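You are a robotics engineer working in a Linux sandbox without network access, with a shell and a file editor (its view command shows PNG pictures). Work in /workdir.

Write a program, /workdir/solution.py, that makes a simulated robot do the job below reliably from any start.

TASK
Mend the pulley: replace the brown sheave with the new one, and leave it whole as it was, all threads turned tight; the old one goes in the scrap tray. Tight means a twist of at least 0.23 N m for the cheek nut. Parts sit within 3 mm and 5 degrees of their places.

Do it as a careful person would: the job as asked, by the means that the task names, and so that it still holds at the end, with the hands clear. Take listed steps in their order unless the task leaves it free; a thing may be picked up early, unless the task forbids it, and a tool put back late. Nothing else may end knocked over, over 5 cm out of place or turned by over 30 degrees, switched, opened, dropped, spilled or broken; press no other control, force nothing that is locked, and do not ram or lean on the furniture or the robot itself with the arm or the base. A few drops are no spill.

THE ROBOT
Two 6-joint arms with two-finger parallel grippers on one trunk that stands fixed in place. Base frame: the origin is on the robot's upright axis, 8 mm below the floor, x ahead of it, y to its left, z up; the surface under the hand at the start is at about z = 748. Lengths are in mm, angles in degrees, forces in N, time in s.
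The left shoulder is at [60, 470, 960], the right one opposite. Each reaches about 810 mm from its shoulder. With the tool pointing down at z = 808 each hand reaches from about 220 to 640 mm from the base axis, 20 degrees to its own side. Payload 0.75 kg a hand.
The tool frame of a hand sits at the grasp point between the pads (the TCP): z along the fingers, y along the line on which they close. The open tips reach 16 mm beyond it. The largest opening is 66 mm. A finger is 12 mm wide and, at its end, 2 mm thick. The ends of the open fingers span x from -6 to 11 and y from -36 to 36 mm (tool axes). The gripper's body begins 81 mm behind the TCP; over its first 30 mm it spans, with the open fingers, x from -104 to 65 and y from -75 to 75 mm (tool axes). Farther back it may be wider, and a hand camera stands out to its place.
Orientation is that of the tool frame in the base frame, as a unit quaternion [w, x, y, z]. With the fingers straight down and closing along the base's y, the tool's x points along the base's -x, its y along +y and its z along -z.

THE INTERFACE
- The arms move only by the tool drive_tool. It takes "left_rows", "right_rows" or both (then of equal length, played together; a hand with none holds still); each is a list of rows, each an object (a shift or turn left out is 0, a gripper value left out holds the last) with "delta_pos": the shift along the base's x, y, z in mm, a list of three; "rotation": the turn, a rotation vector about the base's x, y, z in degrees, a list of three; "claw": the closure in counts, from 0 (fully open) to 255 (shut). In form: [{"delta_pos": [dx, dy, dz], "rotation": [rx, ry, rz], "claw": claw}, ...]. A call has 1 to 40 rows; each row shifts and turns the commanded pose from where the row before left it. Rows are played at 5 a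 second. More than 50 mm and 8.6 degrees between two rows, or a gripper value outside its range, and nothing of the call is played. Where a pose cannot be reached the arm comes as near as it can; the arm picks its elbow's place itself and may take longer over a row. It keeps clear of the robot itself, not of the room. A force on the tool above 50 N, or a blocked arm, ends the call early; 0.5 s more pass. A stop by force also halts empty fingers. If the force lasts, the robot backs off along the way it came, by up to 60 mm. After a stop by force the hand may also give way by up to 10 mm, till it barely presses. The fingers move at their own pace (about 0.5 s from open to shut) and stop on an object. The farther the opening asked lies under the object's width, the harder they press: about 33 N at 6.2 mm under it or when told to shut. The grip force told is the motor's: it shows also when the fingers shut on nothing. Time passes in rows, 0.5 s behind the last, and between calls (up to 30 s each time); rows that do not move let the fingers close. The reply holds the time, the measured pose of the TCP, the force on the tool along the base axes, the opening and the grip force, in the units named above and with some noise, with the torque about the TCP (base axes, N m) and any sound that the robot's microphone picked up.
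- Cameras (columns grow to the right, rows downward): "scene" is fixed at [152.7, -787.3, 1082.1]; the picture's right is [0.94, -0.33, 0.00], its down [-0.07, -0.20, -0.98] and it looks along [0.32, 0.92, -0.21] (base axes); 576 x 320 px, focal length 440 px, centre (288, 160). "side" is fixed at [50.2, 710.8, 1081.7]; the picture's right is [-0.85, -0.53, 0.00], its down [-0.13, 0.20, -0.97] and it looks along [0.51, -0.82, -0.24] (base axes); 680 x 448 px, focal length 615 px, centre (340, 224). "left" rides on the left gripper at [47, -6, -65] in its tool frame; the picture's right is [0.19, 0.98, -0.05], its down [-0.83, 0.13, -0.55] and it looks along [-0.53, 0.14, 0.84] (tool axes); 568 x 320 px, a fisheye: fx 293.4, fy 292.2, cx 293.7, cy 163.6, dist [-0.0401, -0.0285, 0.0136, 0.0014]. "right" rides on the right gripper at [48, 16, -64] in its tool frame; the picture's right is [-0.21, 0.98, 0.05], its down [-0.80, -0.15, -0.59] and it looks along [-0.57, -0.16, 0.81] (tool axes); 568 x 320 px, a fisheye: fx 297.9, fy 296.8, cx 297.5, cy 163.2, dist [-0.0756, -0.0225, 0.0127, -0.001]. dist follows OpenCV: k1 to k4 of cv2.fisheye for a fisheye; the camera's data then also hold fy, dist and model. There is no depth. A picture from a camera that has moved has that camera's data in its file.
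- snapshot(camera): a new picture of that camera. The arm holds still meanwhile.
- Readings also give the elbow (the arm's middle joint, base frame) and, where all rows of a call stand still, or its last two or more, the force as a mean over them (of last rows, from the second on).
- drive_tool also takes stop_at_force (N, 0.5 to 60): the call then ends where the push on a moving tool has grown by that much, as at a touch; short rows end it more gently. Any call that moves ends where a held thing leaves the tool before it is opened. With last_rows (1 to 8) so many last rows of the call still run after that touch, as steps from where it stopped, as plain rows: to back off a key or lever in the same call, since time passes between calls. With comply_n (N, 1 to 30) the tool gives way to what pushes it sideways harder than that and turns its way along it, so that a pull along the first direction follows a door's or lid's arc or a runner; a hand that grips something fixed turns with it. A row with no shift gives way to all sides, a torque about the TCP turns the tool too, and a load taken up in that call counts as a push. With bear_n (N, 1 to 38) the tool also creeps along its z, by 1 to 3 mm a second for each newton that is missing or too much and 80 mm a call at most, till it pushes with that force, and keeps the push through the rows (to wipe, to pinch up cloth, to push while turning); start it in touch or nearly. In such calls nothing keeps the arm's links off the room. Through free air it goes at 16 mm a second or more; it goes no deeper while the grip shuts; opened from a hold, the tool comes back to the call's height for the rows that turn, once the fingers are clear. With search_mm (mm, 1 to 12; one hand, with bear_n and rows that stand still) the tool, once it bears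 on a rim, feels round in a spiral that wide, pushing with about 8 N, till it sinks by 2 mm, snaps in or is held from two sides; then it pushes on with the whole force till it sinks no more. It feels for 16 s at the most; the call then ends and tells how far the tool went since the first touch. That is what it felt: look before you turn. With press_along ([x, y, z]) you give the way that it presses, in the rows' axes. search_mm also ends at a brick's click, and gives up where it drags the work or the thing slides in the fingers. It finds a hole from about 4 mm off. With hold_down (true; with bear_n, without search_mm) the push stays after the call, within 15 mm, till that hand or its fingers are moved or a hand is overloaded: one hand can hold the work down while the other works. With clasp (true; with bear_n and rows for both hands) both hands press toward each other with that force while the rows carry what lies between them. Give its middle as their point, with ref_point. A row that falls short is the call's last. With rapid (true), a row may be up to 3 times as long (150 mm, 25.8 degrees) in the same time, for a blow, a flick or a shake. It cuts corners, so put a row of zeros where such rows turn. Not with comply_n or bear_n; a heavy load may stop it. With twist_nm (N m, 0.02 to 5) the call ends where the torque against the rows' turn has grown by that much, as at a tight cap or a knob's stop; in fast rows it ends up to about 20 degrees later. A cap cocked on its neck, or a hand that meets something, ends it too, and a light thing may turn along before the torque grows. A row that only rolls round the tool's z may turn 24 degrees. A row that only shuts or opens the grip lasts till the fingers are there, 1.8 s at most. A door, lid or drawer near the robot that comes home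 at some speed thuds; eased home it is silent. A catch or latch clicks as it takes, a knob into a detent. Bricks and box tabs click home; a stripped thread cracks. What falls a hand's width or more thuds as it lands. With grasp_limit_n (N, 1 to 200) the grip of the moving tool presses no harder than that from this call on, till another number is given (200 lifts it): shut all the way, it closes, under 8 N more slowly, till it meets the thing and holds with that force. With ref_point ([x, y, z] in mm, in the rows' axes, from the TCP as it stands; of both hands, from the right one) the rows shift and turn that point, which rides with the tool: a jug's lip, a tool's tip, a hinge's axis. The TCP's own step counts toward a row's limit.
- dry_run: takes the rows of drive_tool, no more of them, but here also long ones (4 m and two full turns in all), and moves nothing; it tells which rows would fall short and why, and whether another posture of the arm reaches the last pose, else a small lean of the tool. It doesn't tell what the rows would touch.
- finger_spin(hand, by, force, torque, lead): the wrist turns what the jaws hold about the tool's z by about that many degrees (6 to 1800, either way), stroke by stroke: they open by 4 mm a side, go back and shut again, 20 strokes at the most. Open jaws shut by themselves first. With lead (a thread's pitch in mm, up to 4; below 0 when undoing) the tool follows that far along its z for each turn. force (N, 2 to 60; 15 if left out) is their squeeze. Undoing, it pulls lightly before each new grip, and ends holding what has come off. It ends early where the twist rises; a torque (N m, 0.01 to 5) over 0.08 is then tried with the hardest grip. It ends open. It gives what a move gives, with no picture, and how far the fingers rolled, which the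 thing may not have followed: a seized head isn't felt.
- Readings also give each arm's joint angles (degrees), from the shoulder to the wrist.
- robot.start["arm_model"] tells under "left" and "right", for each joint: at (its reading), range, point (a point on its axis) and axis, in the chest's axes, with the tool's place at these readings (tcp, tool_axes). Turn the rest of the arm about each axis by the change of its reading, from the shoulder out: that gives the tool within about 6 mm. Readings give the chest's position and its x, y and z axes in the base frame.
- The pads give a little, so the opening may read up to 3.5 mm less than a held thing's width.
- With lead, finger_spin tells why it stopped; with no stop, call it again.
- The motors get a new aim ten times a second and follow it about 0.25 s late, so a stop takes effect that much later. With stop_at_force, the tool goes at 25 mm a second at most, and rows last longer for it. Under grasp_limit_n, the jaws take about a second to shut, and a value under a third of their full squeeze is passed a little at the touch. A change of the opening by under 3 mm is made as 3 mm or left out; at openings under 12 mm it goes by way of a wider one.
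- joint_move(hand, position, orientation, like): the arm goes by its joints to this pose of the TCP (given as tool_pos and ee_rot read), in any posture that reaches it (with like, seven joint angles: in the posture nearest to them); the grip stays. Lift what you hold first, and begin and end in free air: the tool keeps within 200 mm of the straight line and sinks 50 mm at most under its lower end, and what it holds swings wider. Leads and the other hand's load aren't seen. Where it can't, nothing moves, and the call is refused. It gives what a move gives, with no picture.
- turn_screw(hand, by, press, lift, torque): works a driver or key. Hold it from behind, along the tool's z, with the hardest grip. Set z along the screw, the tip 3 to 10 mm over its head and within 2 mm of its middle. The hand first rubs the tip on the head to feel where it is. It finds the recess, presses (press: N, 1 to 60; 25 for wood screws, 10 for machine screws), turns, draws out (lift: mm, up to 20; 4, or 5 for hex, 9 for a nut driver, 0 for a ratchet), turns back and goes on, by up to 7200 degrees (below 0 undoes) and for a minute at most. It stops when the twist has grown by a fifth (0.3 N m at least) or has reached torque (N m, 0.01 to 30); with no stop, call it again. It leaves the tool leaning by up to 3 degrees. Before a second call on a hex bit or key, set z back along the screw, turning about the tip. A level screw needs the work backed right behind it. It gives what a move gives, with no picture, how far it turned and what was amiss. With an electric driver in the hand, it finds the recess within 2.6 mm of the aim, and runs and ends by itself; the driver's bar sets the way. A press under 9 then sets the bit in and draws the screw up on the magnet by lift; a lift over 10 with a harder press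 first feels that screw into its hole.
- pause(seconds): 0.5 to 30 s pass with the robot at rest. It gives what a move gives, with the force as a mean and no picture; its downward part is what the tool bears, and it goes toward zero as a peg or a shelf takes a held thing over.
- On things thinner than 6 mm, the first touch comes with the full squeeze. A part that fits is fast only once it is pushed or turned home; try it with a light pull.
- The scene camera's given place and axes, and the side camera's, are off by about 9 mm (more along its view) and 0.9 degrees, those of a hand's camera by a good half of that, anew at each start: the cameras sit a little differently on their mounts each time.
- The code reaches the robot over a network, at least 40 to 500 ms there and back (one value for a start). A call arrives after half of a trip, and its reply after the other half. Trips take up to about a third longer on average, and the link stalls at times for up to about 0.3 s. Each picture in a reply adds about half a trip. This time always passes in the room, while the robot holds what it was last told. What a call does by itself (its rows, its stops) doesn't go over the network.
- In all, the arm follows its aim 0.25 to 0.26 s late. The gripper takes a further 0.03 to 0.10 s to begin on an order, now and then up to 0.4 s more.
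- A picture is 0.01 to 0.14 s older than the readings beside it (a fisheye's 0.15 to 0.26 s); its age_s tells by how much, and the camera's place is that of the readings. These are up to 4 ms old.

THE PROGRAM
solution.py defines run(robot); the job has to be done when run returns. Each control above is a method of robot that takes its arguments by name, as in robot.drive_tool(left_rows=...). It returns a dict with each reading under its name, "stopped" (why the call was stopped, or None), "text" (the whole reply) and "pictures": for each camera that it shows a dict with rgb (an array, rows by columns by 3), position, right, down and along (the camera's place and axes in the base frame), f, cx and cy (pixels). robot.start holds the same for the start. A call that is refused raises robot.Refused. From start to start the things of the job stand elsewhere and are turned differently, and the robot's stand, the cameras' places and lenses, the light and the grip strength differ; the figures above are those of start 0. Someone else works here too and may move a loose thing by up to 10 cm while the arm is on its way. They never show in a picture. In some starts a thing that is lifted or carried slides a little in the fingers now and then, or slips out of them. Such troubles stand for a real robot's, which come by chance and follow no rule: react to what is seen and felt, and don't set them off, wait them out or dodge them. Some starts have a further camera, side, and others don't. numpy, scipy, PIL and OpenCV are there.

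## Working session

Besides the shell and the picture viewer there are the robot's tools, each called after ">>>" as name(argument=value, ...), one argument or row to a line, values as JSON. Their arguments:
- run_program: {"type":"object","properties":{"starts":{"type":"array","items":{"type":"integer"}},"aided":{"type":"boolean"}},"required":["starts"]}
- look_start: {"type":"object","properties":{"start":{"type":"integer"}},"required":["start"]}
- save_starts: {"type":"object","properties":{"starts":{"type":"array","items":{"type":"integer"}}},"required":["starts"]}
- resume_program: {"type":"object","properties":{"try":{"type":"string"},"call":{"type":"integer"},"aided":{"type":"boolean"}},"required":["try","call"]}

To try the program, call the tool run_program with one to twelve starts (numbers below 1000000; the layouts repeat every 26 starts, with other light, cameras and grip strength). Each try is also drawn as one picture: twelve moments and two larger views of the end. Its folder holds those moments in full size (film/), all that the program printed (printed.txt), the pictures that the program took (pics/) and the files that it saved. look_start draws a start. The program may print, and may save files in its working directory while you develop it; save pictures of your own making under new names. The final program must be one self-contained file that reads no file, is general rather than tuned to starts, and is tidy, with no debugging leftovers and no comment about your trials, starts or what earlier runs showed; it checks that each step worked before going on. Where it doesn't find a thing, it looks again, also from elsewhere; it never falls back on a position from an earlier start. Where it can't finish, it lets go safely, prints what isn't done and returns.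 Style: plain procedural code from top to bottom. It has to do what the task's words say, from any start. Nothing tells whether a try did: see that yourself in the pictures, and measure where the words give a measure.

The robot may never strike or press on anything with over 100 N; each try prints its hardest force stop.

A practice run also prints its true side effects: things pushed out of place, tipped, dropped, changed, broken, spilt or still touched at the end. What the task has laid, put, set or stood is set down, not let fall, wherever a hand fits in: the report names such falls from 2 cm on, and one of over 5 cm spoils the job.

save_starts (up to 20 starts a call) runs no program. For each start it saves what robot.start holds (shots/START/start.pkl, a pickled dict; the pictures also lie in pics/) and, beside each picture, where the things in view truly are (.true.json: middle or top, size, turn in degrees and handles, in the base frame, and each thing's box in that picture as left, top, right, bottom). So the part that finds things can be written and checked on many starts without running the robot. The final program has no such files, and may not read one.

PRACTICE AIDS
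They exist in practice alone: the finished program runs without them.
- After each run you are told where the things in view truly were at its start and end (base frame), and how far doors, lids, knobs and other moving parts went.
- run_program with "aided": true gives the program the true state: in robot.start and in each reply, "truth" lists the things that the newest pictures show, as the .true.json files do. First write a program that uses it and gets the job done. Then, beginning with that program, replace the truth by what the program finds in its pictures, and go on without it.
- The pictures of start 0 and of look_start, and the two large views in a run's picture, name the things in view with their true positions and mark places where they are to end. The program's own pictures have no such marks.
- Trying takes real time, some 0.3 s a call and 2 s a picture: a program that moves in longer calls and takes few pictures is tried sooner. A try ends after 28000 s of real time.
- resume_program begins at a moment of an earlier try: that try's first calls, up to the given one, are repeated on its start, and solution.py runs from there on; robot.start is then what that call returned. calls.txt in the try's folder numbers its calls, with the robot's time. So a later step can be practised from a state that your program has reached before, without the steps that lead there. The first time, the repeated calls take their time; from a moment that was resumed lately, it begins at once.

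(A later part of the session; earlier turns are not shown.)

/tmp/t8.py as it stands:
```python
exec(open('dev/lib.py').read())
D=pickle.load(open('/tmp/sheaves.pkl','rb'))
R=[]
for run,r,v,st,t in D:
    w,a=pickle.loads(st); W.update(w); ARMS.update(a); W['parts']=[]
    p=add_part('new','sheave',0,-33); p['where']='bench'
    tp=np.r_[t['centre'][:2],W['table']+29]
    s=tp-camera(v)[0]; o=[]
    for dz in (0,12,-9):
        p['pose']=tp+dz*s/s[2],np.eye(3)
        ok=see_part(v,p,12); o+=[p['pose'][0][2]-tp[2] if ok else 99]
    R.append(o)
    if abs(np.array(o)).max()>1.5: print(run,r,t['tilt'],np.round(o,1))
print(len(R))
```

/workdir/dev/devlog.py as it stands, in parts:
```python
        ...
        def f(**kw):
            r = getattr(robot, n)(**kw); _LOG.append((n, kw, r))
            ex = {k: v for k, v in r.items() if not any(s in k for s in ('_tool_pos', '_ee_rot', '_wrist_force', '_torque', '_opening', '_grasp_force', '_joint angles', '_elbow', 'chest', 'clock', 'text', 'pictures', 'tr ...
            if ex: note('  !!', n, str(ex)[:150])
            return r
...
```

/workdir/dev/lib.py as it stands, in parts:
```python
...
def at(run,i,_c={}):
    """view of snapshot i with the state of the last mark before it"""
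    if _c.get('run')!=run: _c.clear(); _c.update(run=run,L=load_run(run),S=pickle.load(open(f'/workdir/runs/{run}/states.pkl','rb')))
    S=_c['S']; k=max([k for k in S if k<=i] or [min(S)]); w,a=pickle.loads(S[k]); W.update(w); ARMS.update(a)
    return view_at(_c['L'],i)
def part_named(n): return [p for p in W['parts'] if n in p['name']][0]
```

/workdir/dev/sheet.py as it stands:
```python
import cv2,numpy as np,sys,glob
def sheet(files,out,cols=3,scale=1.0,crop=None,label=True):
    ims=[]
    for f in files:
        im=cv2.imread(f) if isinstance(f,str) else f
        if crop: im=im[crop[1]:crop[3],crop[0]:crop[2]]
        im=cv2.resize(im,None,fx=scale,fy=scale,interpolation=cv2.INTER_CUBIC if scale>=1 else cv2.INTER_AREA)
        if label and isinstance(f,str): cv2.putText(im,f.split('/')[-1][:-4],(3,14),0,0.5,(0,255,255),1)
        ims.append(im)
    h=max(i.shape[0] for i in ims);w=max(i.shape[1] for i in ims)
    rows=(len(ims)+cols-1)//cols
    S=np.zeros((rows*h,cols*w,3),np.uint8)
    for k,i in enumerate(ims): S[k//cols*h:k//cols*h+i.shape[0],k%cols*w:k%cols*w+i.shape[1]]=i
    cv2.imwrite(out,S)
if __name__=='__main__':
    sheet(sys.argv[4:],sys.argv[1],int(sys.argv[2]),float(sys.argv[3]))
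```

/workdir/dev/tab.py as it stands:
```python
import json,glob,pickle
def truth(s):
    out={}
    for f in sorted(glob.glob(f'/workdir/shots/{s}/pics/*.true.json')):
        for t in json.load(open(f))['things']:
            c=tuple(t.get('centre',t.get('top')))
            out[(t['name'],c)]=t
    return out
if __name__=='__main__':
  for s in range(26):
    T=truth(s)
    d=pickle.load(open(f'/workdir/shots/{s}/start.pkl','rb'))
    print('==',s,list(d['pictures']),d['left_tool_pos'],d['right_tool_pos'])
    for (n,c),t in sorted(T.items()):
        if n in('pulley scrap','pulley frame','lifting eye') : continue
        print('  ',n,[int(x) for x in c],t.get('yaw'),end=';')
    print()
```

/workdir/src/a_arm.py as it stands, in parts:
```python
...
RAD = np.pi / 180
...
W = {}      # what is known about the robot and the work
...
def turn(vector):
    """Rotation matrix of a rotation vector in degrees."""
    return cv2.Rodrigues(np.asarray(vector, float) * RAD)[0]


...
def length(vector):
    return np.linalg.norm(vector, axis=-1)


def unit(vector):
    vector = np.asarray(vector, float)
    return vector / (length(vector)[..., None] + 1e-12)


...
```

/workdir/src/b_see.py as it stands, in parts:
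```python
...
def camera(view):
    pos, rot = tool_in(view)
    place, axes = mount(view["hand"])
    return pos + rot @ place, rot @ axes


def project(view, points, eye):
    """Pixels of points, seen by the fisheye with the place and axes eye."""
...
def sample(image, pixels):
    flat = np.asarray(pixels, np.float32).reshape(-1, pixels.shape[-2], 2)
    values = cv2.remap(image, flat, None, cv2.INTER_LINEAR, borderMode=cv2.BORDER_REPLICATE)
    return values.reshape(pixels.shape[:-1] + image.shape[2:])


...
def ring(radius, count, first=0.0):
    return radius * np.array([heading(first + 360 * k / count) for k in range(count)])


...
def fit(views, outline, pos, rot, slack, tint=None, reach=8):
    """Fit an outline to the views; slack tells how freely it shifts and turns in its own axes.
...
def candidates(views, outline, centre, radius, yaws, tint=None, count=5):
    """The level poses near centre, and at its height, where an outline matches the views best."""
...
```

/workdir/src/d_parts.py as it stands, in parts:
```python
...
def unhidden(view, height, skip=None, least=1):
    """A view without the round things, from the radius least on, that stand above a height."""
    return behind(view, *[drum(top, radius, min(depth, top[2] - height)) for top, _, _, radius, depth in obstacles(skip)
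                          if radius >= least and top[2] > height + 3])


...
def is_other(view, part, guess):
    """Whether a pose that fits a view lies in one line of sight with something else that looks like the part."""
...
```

```bash
cd /workdir && cat src/b_see.py; cat dev/lib.py; cat dev/t8.py
```

```text
# ---------------------------------------------------------------- the hand cameras

def make_view(hand, picture):
    """A hand camera's picture together with the joint readings at which it was taken."""
    arm = ARMS[hand]
    axes = Rotation.from_matrix(np.array([picture[k] for k in ("right", "down", "along")]).T).as_matrix()
    if "bracket" not in arm:
        pos, rot, _ = forward(hand, arm["q"])
        arm["bracket"] = rot.T @ (picture["position"] - pos), rot.T @ axes
    rot = axes @ arm["bracket"][1].T
    q = inverse(hand, picture["position"] - rot @ arm["bracket"][0], rot, arm["q"])
    image = cv2.GaussianBlur(np.asarray(picture["rgb"], np.float32), (0, 0), 0.7)
    view = dict(picture, hand=hand, q=q, image=image, opening=arm["opening"])
    mask_fingers(view)
    return view


def look(hand):
    return make_view(hand, W["robot"].snapshot(camera=hand)["pictures"][hand])


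def mount(hand):
    """Calibrated place and axes of the camera in the tool frame."""
    arm = ARMS[hand]
    return arm["bracket"][0] + arm["skew"][:3], turn(arm["skew"][3:]) @ arm["bracket"][1]


def tool_in(view):
    return forward(view["hand"], view["q"] + ARMS[view["hand"]]["zero"])[:2]


def camera(view):
    pos, rot = tool_in(view)
    place, axes = mount(view["hand"])
    return pos + rot @ place, rot @ axes


def project(view, points, eye):
    """Pixels of points, seen by the fisheye with the place and axes eye."""
    x, y, z = np.moveaxis((points - eye[0]) @ eye[1], -1, 0)
    radius = np.hypot(x, y) + 1e-9
    angle = np.minimum(np.arctan2(radius, z), 1.4)
    scale = angle * np.polyval([*view["dist"][::-1], 1], angle ** 2) / radius
    return np.stack([view["cx"] + view["f"] * scale * x, view["cy"] + view["fy"] * scale * y], -1)


def sample(image, pixels):
    flat = np.asarray(pixels, np.float32).reshape(-1, pixels.shape[-2], 2)
    values = cv2.remap(image, flat, None, cv2.INTER_LINEAR, borderMode=cv2.BORDER_REPLICATE)
    return values.reshape(pixels.shape[:-1] + image.shape[2:])


def cover(view, pixels):
    """Mark the hull of these pixels as hidden."""
    hull = cv2.convexHull(np.round(pixels).astype(np.int32))
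    cv2.fillConvexPoly(view["open"], hull, 0)
    cv2.polylines(view["open"], [hull], True, 0, 6)


def behind(view, *solids):
    """A copy of a view without what these solids, each given by its corners, hide."""
    view = dict(view, open=view["open"].copy())
    eye = camera(view)
    for corners in solids:
        corners = corners[unit(corners - eye[0]) @ eye[1][:, 2] > 0.3]
        if len(corners):
            cover(view, project(view, corners, eye))
    return view


def mask_fingers(view):
    rows, columns = np.indices(view["image"].shape[:2])
    view["open"] = (np.hypot(columns - view["cx"], rows - view["cy"]) < 0.93 * view["f"]).astype(np.float32)
    cv2.rectangle(view["open"], (0, 0), view["open"].shape[::-1], 0, 6)
    for side in (-1, 1):
        slices = np.array([[[x, side * (view["opening"] / 2 + y), z] for x in xs for y in ys]
                           for z, xs, ys in FINGER])
        for a, b in zip(slices, slices[1:]):
            cover(view, project(view, np.linspace(a, b, 5).reshape(-1, 3), mount(view["hand"])))


# ---------------------------------------------------------------- outlines and their fit

def polygon(corners, z, step=2.5, drop=0.0):
    """Edge points of an anticlockwise polygon: place, tangent, outward normal, depth of the wall."""
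    edges = []
    for a, b in zip(corners, np.roll(corners, -1, 0)):
        count = max(round(length(b - a) / step), 1)
        dx, dy = unit(b - a)
        edges += [[*(a + (b - a) * (k + 0.5) / count), z, dx, dy, 0, dy, -dx, 0, drop] for k in range(count)]
    return np.array(edges)


def ring(radius, count, first=0.0):
    return radius * np.array([heading(first + 360 * k / count) for k in range(count)])


def drum(top, radius, height):
    return top + np.vstack([ring(radius, 16), ring(radius, 16) - height * UP])


def circle(radius, z, count, x=0.0):
    return polygon(ring(radius / np.cos(np.pi / count), count)[:, :2] + [x, 0], z, step=100)


def cheek_outline(z):
    corners = np.vstack([ring(33, 20), ring(18, 20) + [SPAN, 0, 0]])[:, :2].astype(np.float32)
    return polygon(cv2.convexHull(corners)[:, 0].astype(float), z, 3, 1.5)


def finger_outline(opening):
    edges = []
    for side in (-1, 1):
        for a, b, count, out in FINGER_EDGES:
            a, b = (np.array([a, b]) + [0, opening / 2, 0]) * [1, side, 1]
            edges += [[*p, *unit(b - a), *out, 0] for p in np.linspace(a, b, count + 2)[1:-1]]
    return np.array(edges)


def tint_of(colours, tint):
    return np.log(colours + 16) @ np.float32(tint)


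def edge_lines(view, eye, outline, pos, rot):
    """Pixels of an outline, with the directions along it and outward across it."""
    points = outline[:, :3] + 0.1 * np.array([0 * outline[:, :3], outline[:, 3:6], outline[:, 6:9]])
    pixels, ahead, out = project(view, pos + points @ rot.T, eye)
    along = unit(ahead - pixels)
    across = along[:, ::-1] * [-1, 1]
    return pixels, along, across * np.sign(np.sum(across * (out - pixels), 1))[:, None]


def find_edges(view, eye, outline, pos, rot, reach, tint=None):
    """Look across each edge point of an outline for the picture's edge, up to reach pixels away.

    With a tint, only edges count where the inside has more of it, except in glare. Pure white counts as unseen.
    """
    facing = np.sum(outline[:, 6:9] * unit((eye[0] - pos) @ rot - outline[:, :3]), 1)
    own = outline[:, :3] - np.outer(outline[:, 9] * (facing > 0), UP)
    pixels, along, across = edge_lines(view, eye, np.c_[own, outline[:, 3:]], pos, rot)
    steps = np.arange(-reach - 3, reach + 3.1, 0.25)
    grid = pixels[:, None] + across[:, None] * steps[:, None]
    profile = sum(sample(view["image"], grid + k * along[:, None]) for k in (-1, 0, 1)) / 3
    slope = 4 * gaussian_filter1d(profile, 2, axis=1, order=1)[:, 11:-11]
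    strength = length(slope) / np.sqrt(3)
    if tint is not None:
        shade = tint_of(profile, tint)
        glare = np.minimum(profile[:, :-22, 1], profile[:, 22:, 1]) > 215
        strength = np.where(glare, strength, -(slope @ np.float32(tint)) * (shade[:, :-22] - shade[:, 22:] > 0.1))
    left, middle, right = strength[:, :-2], strength[:, 1:-1], strength[:, 2:]
    steps = steps[12:-12]
    peaks = (middle > left) & (middle >= right) & (middle > 1.5) & (left > 0) & (right > 0)
    best = np.argmax(peaks * np.sqrt(abs(middle)) * np.exp(-(steps / reach) ** 2 / 2), 1)
    pick = np.arange(len(best)), best
    offset = steps[best] + (left[pick] - right[pick]) / (left + right - 2 * middle - 1e-6)[pick] / 8
    seen = (sample(view["open"], pixels) > 0.5) & (profile.min((1, 2)) < 246)
    good = peaks[pick] & seen
    return {"own": own[good], "pixels": (pixels + across * offset[:, None])[good], "across": across[good],
            "noise": np.where((facing > 0.05) & (outline[:, 9] > 0), 1.2, 0.4)[good], "seen": int(seen.sum())}


def edge_misses(view, eye, edges, pos, rot):
    pixels = project(view, pos + edges["own"] @ rot.T, eye)
    return np.sum((pixels - edges["pixels"]) * edges["across"], 1) / edges["noise"]


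def solve(misses, start, slack, width, rounds=3):
    """Robust least squares for parameters that lie within about slack of zero."""
    x, slack = np.array(start, float), np.asarray(slack, float)
    for _ in range(rounds):
        now = misses(x)
        jac = np.array([(misses(x + 1e-3 * e) - now) / 1e-3 for e in np.eye(len(x))])
        weighted = jac / (1 + (now / width) ** 2) ** 2 / 4
        x -= np.linalg.solve(weighted @ jac.T + np.diag(slack ** -2), weighted @ now + x / slack ** 2)
    return x


def fit(views, outline, pos, rot, slack, tint=None, reach=8):
    """Fit an outline to the views; slack tells how freely it shifts and turns in its own axes.

    Returns its pose, the share of its points in view, the share of those that lie on an edge, and a score.
    """
    eyes = [camera(view) for view in views]
    x = np.zeros(6)

    def pose(x):
        return pos + rot @ x[:3], rot @ turn(x[3:])

    def misses(x):
        place, axes = pose(x)
        return np.concatenate([edge_misses(*each, place, axes) for each in zip(views, eyes, found)])

    for width in np.geomspace(reach, 2, 6):
        found = [find_edges(v, eye, outline, *pose(x), round(width), tint) for v, eye in zip(views, eyes)]
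        x = solve(misses, x, slack, 1.5 * width)
    seen = sum(edges["seen"] for edges in found)
    match = np.sum(abs(misses(x)) < 2) / (seen + 3)
    seen /= len(outline) * len(views)
    return {"pos": pose(x)[0], "rot": pose(x)[1], "match": match, "seen": seen, "score": match * seen ** 0.5}


def plan_view(view, centre, radius, cell):
    """The picture as seen from above on the level plane through centre: places, colours, visibility."""
    steps = np.arange(-radius, radius + cell / 2, cell)
    places = centre + np.stack(np.meshgrid(steps, steps, [0]), -1)[:, :, 0]
    eye = camera(view)
    pixels = project(view, places, eye)
    return places, sample(view["image"], pixels), sample(view["open"], pixels) * (unit(eye[0] - places)[..., 2] > 0.5)


def candidates(views, outline, centre, radius, yaws, tint=None, count=5):
    """The level poses near centre, and at its height, where an outline matches the views best."""
    extent = length(outline[:, :2]).max()
    cell = float(np.clip(extent / 25, 0.6, 2.0))
    half = int(extent / cell) + 2
    field, seen = 0, 0
    for view in views:
        places, colours, visible = plan_view(view, centre, radius + extent, cell)
        shade = np.log(colours + 16) if tint is None else tint_of(colours, tint)
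        shade = cv2.GaussianBlur(shade, (0, 0), 0.8)
        slope = np.gradient(shade, axis=1) + 1j * np.gradient(shade, axis=0)
        if tint is None:
            slope = np.sum(slope ** 2, -1)
        field = field + visible * slope / (abs(slope) + (0.003 if tint is None else 0.05))
        seen = seen + visible
    scores = []
    for yaw in yaws:
        points, normals = outline[:, :3] @ turn([0, 0, -yaw]), outline[:, 6:9] @ turn([0, 0, -yaw])
        normals = normals[:, 0] + 1j * normals[:, 1]
        kernel = np.zeros((2 * half + 1, 2 * half + 1), np.complex64)
        cells = np.round(points[:, 1::-1] / cell).astype(int) + half
        np.add.at(kernel, tuple(cells.T), normals ** 2 if tint is None else -normals)
        real, imaginary, weight = (cv2.filter2D(np.float32(a), -1, np.float32(k), borderType=cv2.BORDER_CONSTANT)
                                   for a, k in ((field.real, kernel.real), (field.imag, kernel.imag), (seen, abs(kernel))))
        scores.append((real + imaginary) / (weight + 0.3 * len(outline)))
    best, which = np.max(scores, 0), np.argmax(scores, 0)
    best[length(places - centre) > radius] = -1
    found = []
    for _ in range(count):
        spot = np.unravel_index(best.argmax(), best.shape)
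        if best[spot] > 0.1:
            found.append((places[spot], turn([0, 0, yaws[which[spot]]])))
        best[length(places - places[spot]) < extent / 5] = -1
    return found


def search(view, outline, centres, radius, yaws, slack, tint=None, count=3):
    """Fitted poses of an outline round each of these centres, the best first."""
    found = [fit([view], outline, pos, rot, slack, tint)
             for centre in centres for pos, rot in candidates([view], outline, centre, radius, yaws, tint, count)]
    return sorted(found, key=lambda guess: -guess["score"])


def mean_tint(view, points, tint):
    pixels = project(view, points, camera(view))
    seen = sample(view["open"], pixels) > 0.5
    return np.median(tint_of(sample(view["image"], pixels)[seen], tint)) if seen.any() else 0.0


# An outline has its origin in the part's top face; the pulley's is that of its upper cheek, on the sheaves' post.
CHEEK = cheek_outline(0)
LOWER_CHEEK = cheek_outline(-53)
RIB = polygon(np.array([[57.6, -8], [57.6, 8], [22.4, 8], [22.4, -8]]), 11, 2.5)
POSTS = np.vstack([circle(radius, z, count, x) for x in (0, SPAN) for radius, z, count in ((4.2, 12, 10), (8, -4, 14))])
HEXAGON = polygon(ring(9.8, 6)[:, :2], 0, 1.6)
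TRAY = polygon(np.array([[58.0, -48], [58, 48], [-58, 48], [-58, -48]]), 0, 4, 18)
# A part counts as seen from a match of "least" on. Feet are circles (x, radius) that cover it.
# The fingertips go deeper by depth than the grip point, at any yaw that is a multiple of the period.
KINDS = {
    "nut": {"outline": np.vstack([HEXAGON, circle(5.15, 0, 14)]), "yaws": range(0, 60, 10), "least": 0.72,
            "like": ("nut",), "feet": [(0, 10)], "height": 8,
            "grip": (0, 0, -4), "depth": 3.0, "width": 17, "open": 28, "period": 60},
    "cheek": {"outline": np.vstack([CHEEK, RIB, circle(5.5, 0, 14), circle(5.5, 0, 14, SPAN)]),
              "yaws": range(0, 360, 5), "least": 0.55, "like": (), "feet": [(0, 33), (40, 26), (80, 18)], "height": 4,
              "grip": (40, 0, 5.5), "depth": 4.3, "width": 16, "open": 32, "period": 180},
    "sheave": {"outline": np.vstack([circle(28, -2.3, 56), circle(11, 0, 20)]), "yaws": [0], "least": 0.52,
               "like": ("sheave", "divider", "cheek"), "feet": [(0, 28)], "height": 20,
               "grip": (0, 0, -10), "depth": 8.5, "width": 56, "open": 66, "period": 15},
    "divider": {"outline": np.vstack([circle(28, -2.5, 56), circle(9, 0, 18)]), "yaws": [0], "least": 0.62,
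                "like": ("sheave", "cheek"), "feet": [(0, 28)], "height": 8,
                "grip": (0, 0, -4), "depth": 2.1, "width": 56, "open": 66, "period": 15}}
# The lifting eye swivels round its post; its outline is the middle line of its round bar.
EYE = {"outline": circle(18.5, -28, 36, 44), "bar": 4.5, "grip": (44, 0, -28), "depth": 7.0, "open": 66, "period": 180}
# The jig, posts, studs and lifting eye as blocks: middle of the top, half sizes, corner radius, height.
FRAME = [((49.5, 0, -58), (107.5, 60), 0, 24), ((0, 0, -4), (0, 0), 8, 49), ((0, 0, 12), (0, 0), 5, 16),
         ((SPAN, 0, -4), (0, 0), 13, 49), ((SPAN, 0, 12), (0, 0), 5, 16), ((SPAN + 44, 0, -24), (0, 0), 23, 10)]
TRAY_BLOCKS = [((x, y, z), (60 - abs(x), 50 - abs(y)), 0, 30 + z)
               for x, y, z in ((58, 0, 0), (-58, 0, 0), (0, 48, 0), (0, -48, 0), (0, 0, -26))]
BOARD = 9.0  # thickness of the parts boards
# load src as a namespace for offline work
import glob,pickle,types,sys,json
sys.path.insert(0,'/workdir/dev')
exec(compile('\n\n'.join(open(f).read() for f in sorted(glob.glob('/workdir/src/*.py'))),'src','exec'))
from sheet import sheet
from tab import truth as truth0
np.set_printoptions(suppress=True,linewidth=220,precision=2)
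def note(*a): pass
def tell(*a): pass
def load_start(s):
    st=pickle.load(open(f'/workdir/shots/{s}/start.pkl','rb'));set_up(types.SimpleNamespace(start=st))
    return [make_view(h,st['pictures'][h]) for h in ARMS],{n:t for (n,c),t in truth0(s).items()}
def load_run(run):
    L=pickle.load(open(f'/workdir/runs/{run}/log.pkl','rb'));set_up(types.SimpleNamespace(start=L[0][2]))
    for h in ARMS: make_view(h,L[0][2]['pictures'][h])
    return L
def view_at(L,i):
    while L[i][0]!='snapshot': i+=1
    j=i
    while L[j][0]=='snapshot': j-=1
    take_readings(L[j][2]);h=L[i][1]['camera'];v=make_view(h,L[i][2]['pictures'][h]);v['truth']=L[i][2].get('truth');v['i']=i
    return v
def draw(v,items=(),sc=2,mask=False,text=None):
    im=v['rgb'][...,::-1].copy()
    if mask: im[...,2]=np.where(v['open']>.5,im[...,2],im[...,2]//2+100)
    im=cv2.resize(im,None,fx=sc,fy=sc,interpolation=cv2.INTER_CUBIC)
    for k,(o,pos,rot) in enumerate(items):
        for u in project(v,pos+o[:,:3]@rot.T,camera(v)): cv2.circle(im,tuple(((u+.5)*sc-.5).round().astype(int)),1,[(0,255,0),(255,0,255),(255,255,0),(0,0,255)][k%4],-1)
    if text is not None: cv2.putText(im,str(text),(3,14),0,.5,(0,255,255),1)
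    return im
def show(ims,cols=2,**k): sheet(ims,'/workdir/view/a.png',cols,**k)
def use_cal(s):
    C,pos,rot=pickle.load(open('/workdir/dev/cal.pkl','rb'))[s]
    for h in ARMS: ARMS[h]['zero'],ARMS[h]['skew']=C[h]
    return pos,rot
def rect(v,pos,rot,r,s,marks=()):
    g=np.arange(-r,r,1/s);P=np.stack(np.meshgrid(g,-g,[0]),-1)[:,:,0]
    im=np.ascontiguousarray(cv2.remap(v['rgb'],project(v,pos+P@rot.T,camera(v)).astype(np.float32),None,cv2.INTER_CUBIC)[...,::-1])
    for m in marks:
        for p in ring(m,12): cv2.circle(im,(int(round((p[0]+r)*s)),int(round((r-p[1])*s))),1,(0,255,0),-1)
    return im
def at(run,i,_c={}):
    """view of snapshot i with the state of the last mark before it"""
    if _c.get('run')!=run: _c.clear(); _c.update(run=run,L=load_run(run),S=pickle.load(open(f'/workdir/runs/{run}/states.pkl','rb')))
    S=_c['S']; k=max([k for k in S if k<=i] or [min(S)]); w,a=pickle.loads(S[k]); W.update(w); ARMS.update(a)
    return view_at(_c['L'],i)
def part_named(n): return [p for p in W['parts'] if n in p['name']][0]
def body(robot):
    global put, bring, tighten
    _put, _bring = put, bring
    rng = np.random.default_rng(int(robot.start["pictures"]["left"]["rgb"].sum()))
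    count = {"n": 0, "last": False}
    def put(hand, part, goal, where):
        drop = not count["last"] and rng.random() < {"cheek": .6, "divider": .9, "sheave": 0, "nut": 0}[part["kind"]]
        count["last"] = drop and rng.random() < .7
        if drop:
            pos, axes = tool(hand)
            way = line(hand, joints(hand), np.r_[goal[0][:2], pos[2]], axes, 35)
            k = 0 if rng.random() < .1 else int(rng.uniform(0, 1) * len(way))
            count["n"] += 1
            note('DROP', part["name"], where, k, len(way))
            _drive = W["robot"].drive_tool
            def drive(**kw):
                rows = kw[hand + "_rows"]
                rows[min(k, len(rows) - 1)] = dict(rows[min(k, len(rows) - 1)], claw=claw_for(part["width"] + 3.0))
                return _drive(**kw)
            W["robot"].drive_tool = drive
            play(hand, way[:k + 2])
            W["robot"].drive_tool = _drive
            play(hand, [None, SHUT, None])
        return _put(hand, part, goal, where)
    def bring(part, aim):
        if part["kind"] == "divider":
            for _ in range(2):
                _bring(part, aim)
                if aim == "bench": W["clutter"][length((W["places"] - part["pose"][0])[..., :2]) < 25] += 0.03
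                _bring(part, "bench" if aim == "pulley" else "pulley")
                mark('loop')
        _bring(part, aim)
    def tighten(nut):
        raise RuntimeError("test over after %d drops" % count["n"])
    _run(robot)
    print("drops", count["n"])
    mark('over')
_run = run
```

```bash
cd /workdir && cp -r src dev/src_bak11 && cp dev/final_v2.py solution.py && cat dev/pm.py && ls runs | grep 030 && for s in 1016 401 409 407 424 412 405 410; do echo "== $s"; grep -n -E 'DROP|Not finished' runs/030_start$s/out.txt | tail -2 | cut -c1-160; done; tail -5 runs/030_start401/out.txt | cut -c1-200
```

```text
exec(open('/workdir/dev/lib.py').read())
ims=[]
for a in sys.argv[2:]:
    r,i=a.split(':'); r=r.replace('_','_start')
    ims.append(draw(at(r,int(i)),sc=1,text=a))
show(ims,int(sys.argv[1]))
030_start1015
030_start1016
030_start401
030_start403
030_start405
030_start407
030_start409
030_start410
030_start412
030_start420
030_start423
030_start424
== 1016
272:[621] DROP divider pulley 5 7
295:[689] DROP divider bench 1 6
== 401
291:[734] DROP divider pulley 2 4
308:[776] DROP divider pulley 2 3
== 409
211:[494] DROP divider bench 2 4
226:[523] DROP divider bench 3 4
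== 407
196:[444] DROP divider pulley 4 8
210:[471] DROP divider pulley 3 4
== 424
91:[192] DROP upper cheek bench 3 5
149:[292] DROP divider bench 6 9
== 412
287:[627] DROP divider pulley 4 10
323:[748] DROP divider bench 2 11
== 405
341:[785] DROP divider bench 7 10
385:[899] DROP upper cheek pulley 2 4
== 410
392:[933] DROP upper cheek pulley 2 3
511:[1193] DROP upper cheek bench 0 4
[851] part divider left 12 0.32 1.0 [0.5 2.9 6.1] [-0.06 0.16] 0.32 0.0 45.71
[879] ===== over 1440.3
[879] truth pulley frame (((431.0 115.0 802.0) -87.0 0))
[879] truth lifting eye (((436.0 39.0 796.0) -86.0 1))
[879] real time 1788.07
```

```bash
cd /workdir && sed -n 1,60p src/c_cal.py; cat dev/build.py | head -70; nproc
```

```text
# ---------------------------------------------------------------- calibration

def place_camera(views):
    """Find roughly where the camera sits on its bracket from the outline of the fingers."""
    hand = views[0]["hand"]
    steps = np.arange(-11, 11.1)
    place, axes = ARMS[hand]["bracket"]
    shifts = np.stack(np.meshgrid(steps, steps, 2 * steps), -1).reshape(-1, 1, 3) @ axes.T
    score = 0
    for view in views:
        outline = finger_outline(view["opening"])
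        shade = np.log(cv2.GaussianBlur(view["image"], (0, 0), 1.0) + 16)
        across = 4 * edge_lines(view, (place, axes), outline, np.zeros(3), np.eye(3))[2]
        pixels = project(view, outline[:, :3], (place + shifts, axes))
        step = sample(shade, pixels + across) - sample(shade, pixels - across)
        score = score + (np.minimum(length(step), 0.4) + np.clip(step[..., 0] - step[..., 2], -0.2, 0.2)).sum(1)
    ARMS[hand]["skew"] = np.r_[shifts[score.argmax(), 0], 0, 0, 0]


def adjust(views, guesses):
    """Fit the arms' zero errors, their cameras' seats and the pulley's pose to views of the whole pulley."""
    whole = [dict(view, open=np.ones_like(view["open"])) for view in views]
    origin = np.median([guess["pos"] for guess in guesses], 0)
    yaw = bearing(sum(guess["rot"][:, 0] for guess in guesses))
    cheeks = [find_edges(v, camera(v), CHEEK, g["pos"], g["rot"], 2, YELLOW) for v, g in zip(views, guesses)]
    x = np.concatenate([np.r_[arm["zero"], arm["skew"]] for arm in ARMS.values()] + [np.zeros(4)])
    slack = ([0.5, 0.3, 0.4] + [2] * 3 + [5] * 3 + [0.4] * 3) * 2 + [50] * 4

    def pose(x):
        for arm, own in zip(ARMS.values(), x[:24].reshape(2, 2, 6)):
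            arm["zero"], arm["skew"] = own
        return origin + x[24:27], turn([0, 0, yaw + x[27]])

    def misses(x):
        pos, rot = pose(x)
        return np.concatenate(
            [edge_misses(v, camera(v), e, pos, rot) for v, e in zip(views + views, cheeks)]
            + [edge_misses(v, mount(v["hand"]), e, np.zeros(3), np.eye(3)) for v, e in zip(views, fingers)])

    for reach, widths in ((7, (150, 50, 20, 8)), (5, (8, 5)), (3, (4, 3)), (2, (2.5,))):
        fingers = [find_edges(v, mount(v["hand"]), finger_outline(v["opening"]), np.zeros(3), np.eye(3), reach)
                   for v in whole]
        for width in widths:
            x = solve(misses, x, slack, width)
        pos, rot = pose(x)
        for view in views:
            mask_fingers(view)
        solids = pos + CHEEK[:, :3] @ rot.T, drum(pos, 28, 53), drum(pos + SPAN * rot[:, 0], 14, 53)
        cheeks = [find_edges(v, camera(v), CHEEK, pos, rot, reach // 2 + 1, BRIGHT) for v in views]
        cheeks += [find_edges(behind(v, *solids), camera(v), LOWER_CHEEK, pos, rot, reach // 2 + 1, YELLOW) for v in views]
    return pos, rot


def viewpoint(hand, target, distance, swing=0.0, tilt=(0.0, 0.0)):
    """A tool pose that shows the target above the fingers, leaning outward as far as the reach demands."""
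    out = outward(hand, target)
    for lean in range(0, 50, 2):
        rot = turn(tilt[1] * heading(out) - (lean + tilt[0]) * heading(out + 90)) @ grip_axes(out + swing)
        pos, sight = target - 8 * rot[:, 0], rot @ [-0.36, 0, 1]
        pos = pos - sight * max(distance, (W["clear"] - pos[2]) / max(-sight[2], 0.4))
import sys,glob,re
src='\n\n'.join(open(f).read() for f in sorted(glob.glob('/workdir/src/*.py')))
mode=sys.argv[1]
if mode=='final':
    src=''.join(l for l in src.splitlines(True) if not l.rstrip().endswith('#dev'))
elif mode=='dev':
    src+=open('/workdir/dev/devlog.py').read()+'\n_run=run\ndef run(robot): _main(robot,_run)\n'
else:
    src+=open('/workdir/dev/devlog.py').read()+'\n'+open(mode).read()+'\ndef run(robot): _main(robot,body)\n'
open('/workdir/solution.py','w').write(src)
compile(src,'solution.py','exec')
2
```

```bash
cd /workdir && cmp solution.py dev/final_v2.py && echo "solution = final_v2" && cat > dev/h1.py <<'EOF'
exec(open('/workdir/dev/lib.py').read())
for run,first in (('030_start1016',689),('030_start401',776),('030_start409',523),('030_start407',471),('030_start424',292)):
    v=at(run,first+3); L=at.__defaults__[0]['L']
    idx=[i for i in range(first+3,len(L)) if L[i][0]=='snapshot']
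    T=None
    for i in idx[::-1]:
        for t in L[i][2].get('truth') or []:
            if 'divider' in t['name'] and T is None: T=t
    print(run,len(idx),T)
EOF
python3 dev/h1.py 2>&1 | cut -c1-400 | head
```

```text
solution = final_v2
030_start1016 42 {'name': 'divider disc', 'centre': [368.0, -128.0, 754.0], 'size': [56.0, 56.0, 8.0], 'yaw': -113.0, 'tilt': 31, 'foot_top_z': [731.0, 777.0]}
030_start401 45 {'name': 'divider disc', 'centre': [502.0, 176.0, 760.0], 'size': [56.0, 56.0, 8.0], 'yaw': 70.0, 'tilt': 34, 'foot_top_z': [736.0, 784.0]}
030_start409 40 {'name': 'divider disc', 'centre': [488.0, -107.0, 758.0], 'size': [56.0, 56.0, 8.0], 'yaw': -67.0, 'tilt': 50, 'foot_top_z': [729.0, 788.0]}
030_start407 36 {'name': 'divider disc', 'centre': [420.0, -53.0, 785.0], 'size': [56.0, 56.0, 8.0], 'yaw': -51.0, 'tilt': 27, 'foot_top_z': [764.0, 807.0]}
030_start424 48 {'name': 'divider disc', 'centre': [412.0, 349.0, 771.0], 'size': [56.0, 56.0, 8.0], 'yaw': -78.0, 'tilt': 0, 'foot_top_z': [767.0, 775.0]}
```

```bash
cd /workdir && cat > dev/h2.py <<'EOF'
exec(open('/workdir/dev/lib.py').read())
import time
def leaning(view, part, centre, radius, levels):
    found = []
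    for z in W["table"] + np.array(levels):
        clear = unhidden(view, z, part)
        for squash in (0.85, 0.7, 0.55):
            oval = part["outline"] * ([1, squash] + [1] * 8)
            for pos, _ in candidates([clear], oval, np.r_[centre[:2], z], radius, range(0, 180, 20), count=2):
                found += [fit([clear], part["outline"], pos, turn(tilt), [10, 10, 10, 10, 10, 1]) for tilt in ring(35, 6)]
    return found
CASES=(('030_start1016',689,[368,-128,754]),('030_start401',776,[502,176,760]),('030_start409',523,[488,-107,758]),('030_start407',471,[420,-53,785]))
for run,first,T in CASES:
    if len(sys.argv)>1 and not any(run.endswith(a) for a in sys.argv[1:]): continue
    v=at(run,first+3); L=at.__defaults__[0]['L']; T=np.array(T,float)
    idx=[i for i in range(first+3,len(L)) if L[i][0]=='snapshot']
    print(run,'table',W['table'].round(1))
    for i in idx:
        v=at(run,i); part=part_named('divider'); part['where']='lost'
        eye=camera(v); px=project(v,T[None],eye)
        if sample(v['open'],px)[0]<.5 or unit(eye[0]-T)[2]<.55 or length(eye[0]-T)<215: continue
        t=time.time(); f=leaning(v,part,T+[30,20,0],170,(25,50))
        f.sort(key=lambda g:-g['score'])
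        good=[g for g in f if length(g['pos']-T)<12]; bad=[g for g in f if length(np.cross(unit(g['pos']-eye[0]),T-eye[0]))>15 and not is_other(v,part,g)]
        d=lambda g:'%.2f %.2f tilt %2.0f %s'%(g['match'],g['seen'],np.arccos(g['rot'][2,2])/RAD,(g['pos']-T).round())
        print(' ',i,int(length(eye[0]-T)),'good',d(good[0]) if good else None,'| bad',d(bad[0]) if bad else None,'%.1fs'%(time.time()-t))
EOF
python3 dev/h2.py 2>&1 | cut -c1-170 | head -70
```

```text
030_start1016 table 738.1
  694 215 good 0.70 0.73 tilt 38 [ 5.  1. 11.] | bad 0.64 0.55 tilt 67 [44. 46. 25.] 2.0s
  696 225 good 0.71 0.81 tilt 35 [ 1. -5.  9.] | bad 0.54 0.72 tilt 24 [-62.  10.  -2.] 2.2s
  698 245 good 0.62 1.00 tilt 28 [ 1. -3.  3.] | bad 0.86 0.35 tilt 42 [73. 60. 28.] 2.2s
  700 276 good 0.66 1.00 tilt 58 [ 2. -2.  2.] | bad 0.56 0.82 tilt 20 [171. -68.  21.] 2.1s
  706 287 good 0.56 1.00 tilt 42 [ 3.  3. -9.] | bad 0.49 0.76 tilt 36 [69. 67. 15.] 2.1s
  708 298 good 0.68 1.00 tilt 14 [ 2. -0.  5.] | bad 0.71 0.62 tilt 22 [153. -64.  29.] 2.2s
  716 317 good 0.66 1.00 tilt 21 [ 4.  2. -3.] | bad 0.75 0.82 tilt 47 [48. 53.  5.] 2.1s
  730 230 good 0.66 1.00 tilt 28 [-0. -3.  2.] | bad 0.52 1.00 tilt 53 [182. -60.  30.] 2.1s
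  732 260 good 0.77 1.00 tilt 55 [ 8.  0. -0.] | bad 0.78 0.32 tilt 34 [71. 57. 11.] 2.1s
  734 273 good 0.81 1.00 tilt 29 [2. 0. 6.] | bad 0.61 0.80 tilt 72 [-41.  24.  33.] 2.1s
  757 388 good 0.71 0.70 tilt 34 [4. 2. 8.] | bad 0.81 0.45 tilt 66 [-41. 175.   5.] 2.1s
  760 266 good 0.74 1.00 tilt 50 [ 6.  1. -1.] | bad 0.61 0.76 tilt 19 [153. -51.  32.] 2.1s
  762 274 good 0.77 1.00 tilt 65 [ 8. -1. -4.] | bad 0.77 0.26 tilt 53 [84. 62.  8.] 2.1s
  775 309 good 0.74 1.00 tilt 28 [3. 1. 6.] | bad 0.85 0.32 tilt 14 [79. 52. 11.] 2.1s
  777 301 good None | bad 0.63 0.73 tilt 40 [187. -23.  30.] 2.1s
030_start401 table 742.2
  781 266 good None | bad 0.79 0.35 tilt 29 [-81. -24.   7.] 2.1s
  783 256 good 0.81 0.81 tilt 33 [ 1.  5. -2.] | bad 0.48 1.00 tilt 71 [-124.  111.   -4.] 2.1s
  785 232 good None | bad 0.82 0.42 tilt 45 [-82. -14.  34.] 2.1s
  787 265 good 0.86 1.00 tilt 32 [ 3.  0. -3.] | bad 0.84 0.38 tilt 58 [-73.  -8.  30.] 2.1s
  795 309 good None | bad 0.73 1.00 tilt 35 [195.  29.   3.] 2.1s
  797 261 good 0.90 1.00 tilt 32 [ 2.  1. -2.] | bad 0.60 0.73 tilt 46 [-67. -16.  45.] 2.2s
  799 235 good None | bad 0.78 0.39 tilt 56 [-84. -13.  25.] 2.1s
  803 384 good None | bad 0.71 0.53 tilt 50 [-68.  -9. -16.] 2.1s
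  805 252 good 0.87 1.00 tilt 32 [ 1.  0. -1.] | bad 0.72 0.35 tilt 25 [-62. -22.  21.] 2.2s
  813 347 good None | bad 0.63 0.77 tilt 43 [-95.  -4.   8.] 2.2s
  827 245 good None | bad 0.82 0.42 tilt 67 [-88. -13.  26.] 2.2s
  831 279 good None | bad 0.79 0.35 tilt 22 [-81. -26.   3.] 2.1s
  845 260 good 0.42 1.00 tilt 34 [-4.  6.  8.] | bad 0.68 0.76 tilt 54 [-59. -12.  -1.] 2.1s
  847 235 good 0.82 0.95 tilt 33 [1. 0. 1.] | bad 0.51 0.73 tilt 24 [-84. -27.  26.] 2.1s
  849 259 good None | bad 0.62 0.50 tilt 43 [-83. -16.  -3.] 2.1s
030_start409 table 737.4
  528 247 good None | bad 0.61 1.00 tilt 32 [206.  25.   3.] 2.1s
  530 236 good None | bad 0.44 0.92 tilt 39 [-86.   2.  24.] 2.1s
  532 227 good None | bad 0.56 0.80 tilt 41 [-82.  17.  40.] 2.0s
  534 240 good 0.66 1.00 tilt 47 [-1. -2.  9.] | bad 0.58 1.00 tilt 30 [201.  30.   4.] 2.0s
  536 254 good 0.83 1.00 tilt 48 [ 1. -3.  2.] | bad 0.44 0.78 tilt 23 [196.  19.  -9.] 2.1s
  540 283 good None | bad 0.51 1.00 tilt 37 [164. -76.  31.] 2.1s
  543 326 good 0.86 1.00 tilt 48 [ 1. -8.  2.] | bad 0.57 0.78 tilt 63 [-15.  38.  14.] 2.1s
  548 219 good None | bad 0.72 0.35 tilt 25 [143.  10.  25.] 2.0s
  554 318 good None | bad 0.61 1.00 tilt 19 [194.  36.   9.] 1.9s
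  560 335 good 0.45 0.38 tilt 34 [-4. -8.  3.] | bad 0.54 0.78 tilt 35 [-78.  14.  24.] 1.8s
  562 305 good None | bad 0.75 0.50 tilt 41 [-87.  18.   0.] 1.8s
  564 302 good None | bad 0.63 0.62 tilt 28 [192.  53.   3.] 1.9s
  571 380 good None | bad 0.83 0.45 tilt 16 [-65.  10.  32.] 2.1s
  575 356 good None | bad 0.56 0.49 tilt 51 [-75.  49.  23.] 2.1s
  584 237 good None | bad 0.77 0.43 tilt 52 [-89.  20.  32.] 2.1s
  586 217 good None | bad 0.83 0.45 tilt 50 [-80.  28.  34.] 2.1s
030_start407 table 742.3
  482 248 good 0.74 1.00 tilt 27 [-2. -2.  4.] | bad 0.73 1.00 tilt 14 [ 93. -48. -15.] 2.1s
```

```bash
cd /workdir && cat dev/devlog.py | cut -c1-220; ls dev/*.py | tr '\n' ' '; sed -n 60,140p src/c_cal.py; tail -3 runs/030_start401/calls.txt | cut -c1-200
```

```text
# ================= development harness
import pickle as _pk, time as _time, traceback as _tb, types as _ty
np.set_printoptions(suppress=True, linewidth=220, precision=2)
_LOG = []; _OUT = []
def _f(x):
    if isinstance(x, (tuple, list)): return '(' + ' '.join(map(_f, x)) + ')'
    return ' '.join(str(np.round(x, 2) if isinstance(x, (float, np.floating, np.ndarray)) else x).split())
def note(*a):
    _OUT.append(f"[{len(_LOG)-1}] " + ' '.join(map(_f, a)))
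_STATES = {}
def mark(name):
    note('=====', name, W['reply']['clock']); tell('pulley frame', 'lifting eye')
    _STATES[len(_LOG) - 1] = _pk.dumps(({k: v for k, v in W.items() if k not in ('robot', 'reply')}, ARMS))
def truth(name, r=None):
    if r is None: r = [l[2] for l in _LOG if l[2].get('truth')][-1]
    return [t for t in r['truth'] if t['name'] == name]
def tell(*names):
    if not _LOG[0][2].get('truth'): return
    for n in names: note('   truth', n, [(t['centre'], t['yaw'], t['tilt']) for t in truth(n)])
def _wrap(robot):
    w = _ty.SimpleNamespace(start=robot.start, Refused=robot.Refused)
    _LOG.append(('start', {}, robot.start))
    def mk(n):
        def f(**kw):
            r = getattr(robot, n)(**kw); _LOG.append((n, kw, r))
            ex = {k: v for k, v in r.items() if not any(s in k for s in ('_tool_pos', '_ee_rot', '_wrist_force', '_torque', '_opening', '_grasp_force', '_joint angles', '_elbow', 'chest', 'clock', 'text', 'pictures', 'tr
            if ex: note('  !!', n, str(ex)[:150])
            return r
        return f
    for n in ('drive_tool', 'snapshot', 'finger_spin', 'pause', 'joint_move', 'dry_run'): setattr(w, n, mk(n))
    return w
def _main(robot, fn):
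    t = _time.time()
    try: fn(_wrap(robot))
    except Exception:
        note('CRASH', _tb.format_exc()[-700:]); print('CRASH', _tb.format_exc()[-120:])
    finally:
        note('real time', _time.time() - t)
        _pk.dump(_LOG, open('log.pkl', 'wb')); _pk.dump(_STATES, open('states.pkl', 'wb')); open('out.txt', 'w').write('\n'.join(_OUT) + '\n')
dev/build.py dev/cal0.py dev/cal1.py dev/cam.py dev/cmdfit.py dev/cmdfit2.py dev/cmdfit3.py dev/d1.py dev/d2.py dev/d3.py dev/d4.py dev/d5.py dev/d6.py dev/d7.py dev/d8.py dev/d9.py dev/devlog.py dev/e1.py dev/e2.py dev/e3.py dev/ed.py dev/ext.py dev/f1.py dev/f2.py dev/f3.py dev/final_v1.py dev/final_v2.py dev/fing0.py dev/fing1.py dev/fit0.py dev/g1.py dev/g2.py dev/g3.py dev/g4.py dev/g5.py dev/g6.py dev/g7.py dev/g8.py dev/h1.py dev/h2.py dev/kin.py dev/lib.py dev/m0.py dev/m1.py dev/m2.py dev/m3.py dev/names.py dev/ph2.py dev/pk.py dev/pm.py dev/probe_head.py dev/sfm.py dev/sheet.py dev/st.py dev/t1.py dev/t2.py dev/t3.py dev/t4.py dev/t5.py dev/t6.py dev/t7.py dev/t8.py dev/tab.py         pos = pos - sight * max(distance, (W["clear"] - pos[2]) / max(-sight[2], 0.4))
        if stretch(hand, pos, rot) < REACH:
            break
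    return pos, rot


def peer(hand, target, distance, swing=0.0, tilt=(0.0, 0.0), opening=66.0):
    """Take a picture of a place from about that distance."""
    travel(hand, *viewpoint(hand, target, distance, swing, tilt), W["clear"], opening)
    return look(hand)


def withdraw(hand):
    """Take a hand up and out to its own side."""
    pos = ARMS[hand]["point"][1] + [270, 0, 50]
    pos[1] = 0.7 * pos[1] + (W["pulley"][0][1] - 40 if "pulley" in W else 0)
    if length(tool(hand)[0] - pos) > 30:
        travel(hand, pos, grip_axes(outward(hand, pos)), W["clear"] + 20)


def take_turn(hand):
    withdraw(other_hand(hand))


def cheek_in(view, centre, radius, yaws, rises):
    """The pose of the upper cheek in one view, or None."""
    found = search(view, CHEEK, centre + np.outer(rises, UP), radius, yaws, [20, 20, 15, 3, 3, 10], BRIGHT)
    return next((guess for guess in found if guess["score"] > 0.6 and guess["rot"][2, 2] > np.cos(11 * RAD)), None)


def view_pulley(hand, guess, misses):
    """Look at the pulley from several sides; returns the views that show it, each with its pose, if not too many miss."""
    take_turn(hand)
    views, seen = [], []
    for k, (distance, swing, tilt, opening) in enumerate(CALIBRATION_VIEWS):
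        views.append(peer(hand, guess["pos"] + 32 * guess["rot"][:, 0], distance, swing, tilt, opening))
        found = cheek_in(views[-1], guess["pos"], 60, bearing(guess["rot"][:, 0]) + np.arange(-8, 9, 4), (-12, 0, 12))
        if found:
            seen.append((views[-1], found))
            guess = dict(found, pos=np.median([g["pos"] for _, g in seen], 0))
            W["clear"] = guess["pos"][2] + 70
        note('view', hand, k, found and (found["score"], found["pos"].round()))  #dev
        if k + 1 - len(seen) > misses:
            return []
    place_camera(views)
    shift = ARMS[hand]["skew"][:3]
    return [(view, fit([view], CHEEK, g["pos"] + tool_in(view)[1] @ shift, g["rot"], [9] * 3 + [2] * 3, BRIGHT, 4))
            for view, g in seen]


def calibrate():
    """Find the pulley, then calibrate both arms on it."""
    start = W["robot"].start
    views = [make_view(hand, start["pictures"][hand]) for hand in ARMS]
    middle = np.array([430, 0, BENCH + 82])
    for x, y in ((470, 70), (430, 170), (520, 110), (350, 60)):
        W["clear"] = middle[2] + 120
        for hand, side in (("left", 1), ("right", -1)):
            take_turn(hand)
            views.append(peer(hand, np.array([x, side * y, middle[2]]), 170, 25 * side))
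        found = [cheek_in(view, middle, 300, np.arange(0, 360, 6), (-36, -24, -12, 0, 12, 24)) for view in views]
        for guess in sorted(filter(None, found), key=lambda guess: -guess["score"])[:2]:
            note('guess', guess["score"], guess["pos"])  #dev
            W["clear"] = middle[2] + 120
            near = nearest_hand(guess["pos"] + SPAN / 2 * guess["rot"][:, 0])
            first = view_pulley(near, guess, 3)
            second = first and view_pulley(other_hand(near), max((g for _, g in first), key=lambda g: g["score"]), 7)
            if second:
                views, guesses = map(list, zip(*first, *second))
                pos, rot = adjust(views, guesses)
                check = fit(views, CHEEK, pos, rot, [0.01] * 6, BRIGHT, 2)
                note('calibrated', len(views), check["match"], pos, bearing(rot[:, 0]), *[np.r_[a["zero"], a["skew"]].round(1) for a in ARMS.values()])  #dev
                if check["match"] > 0.6:
                    W.update(pulley=(pos, rot), table=pos[2] - 82, clear=pos[2] + 55, views=views)
                    return True
            for arm in ARMS.values():
                arm.update(zero=np.zeros(6), skew=np.zeros(6))
        views = []
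    return False
877 1436.0 s drive_tool
878 1436.8 s drive_tool
879 1440.3 s drive_tool
```

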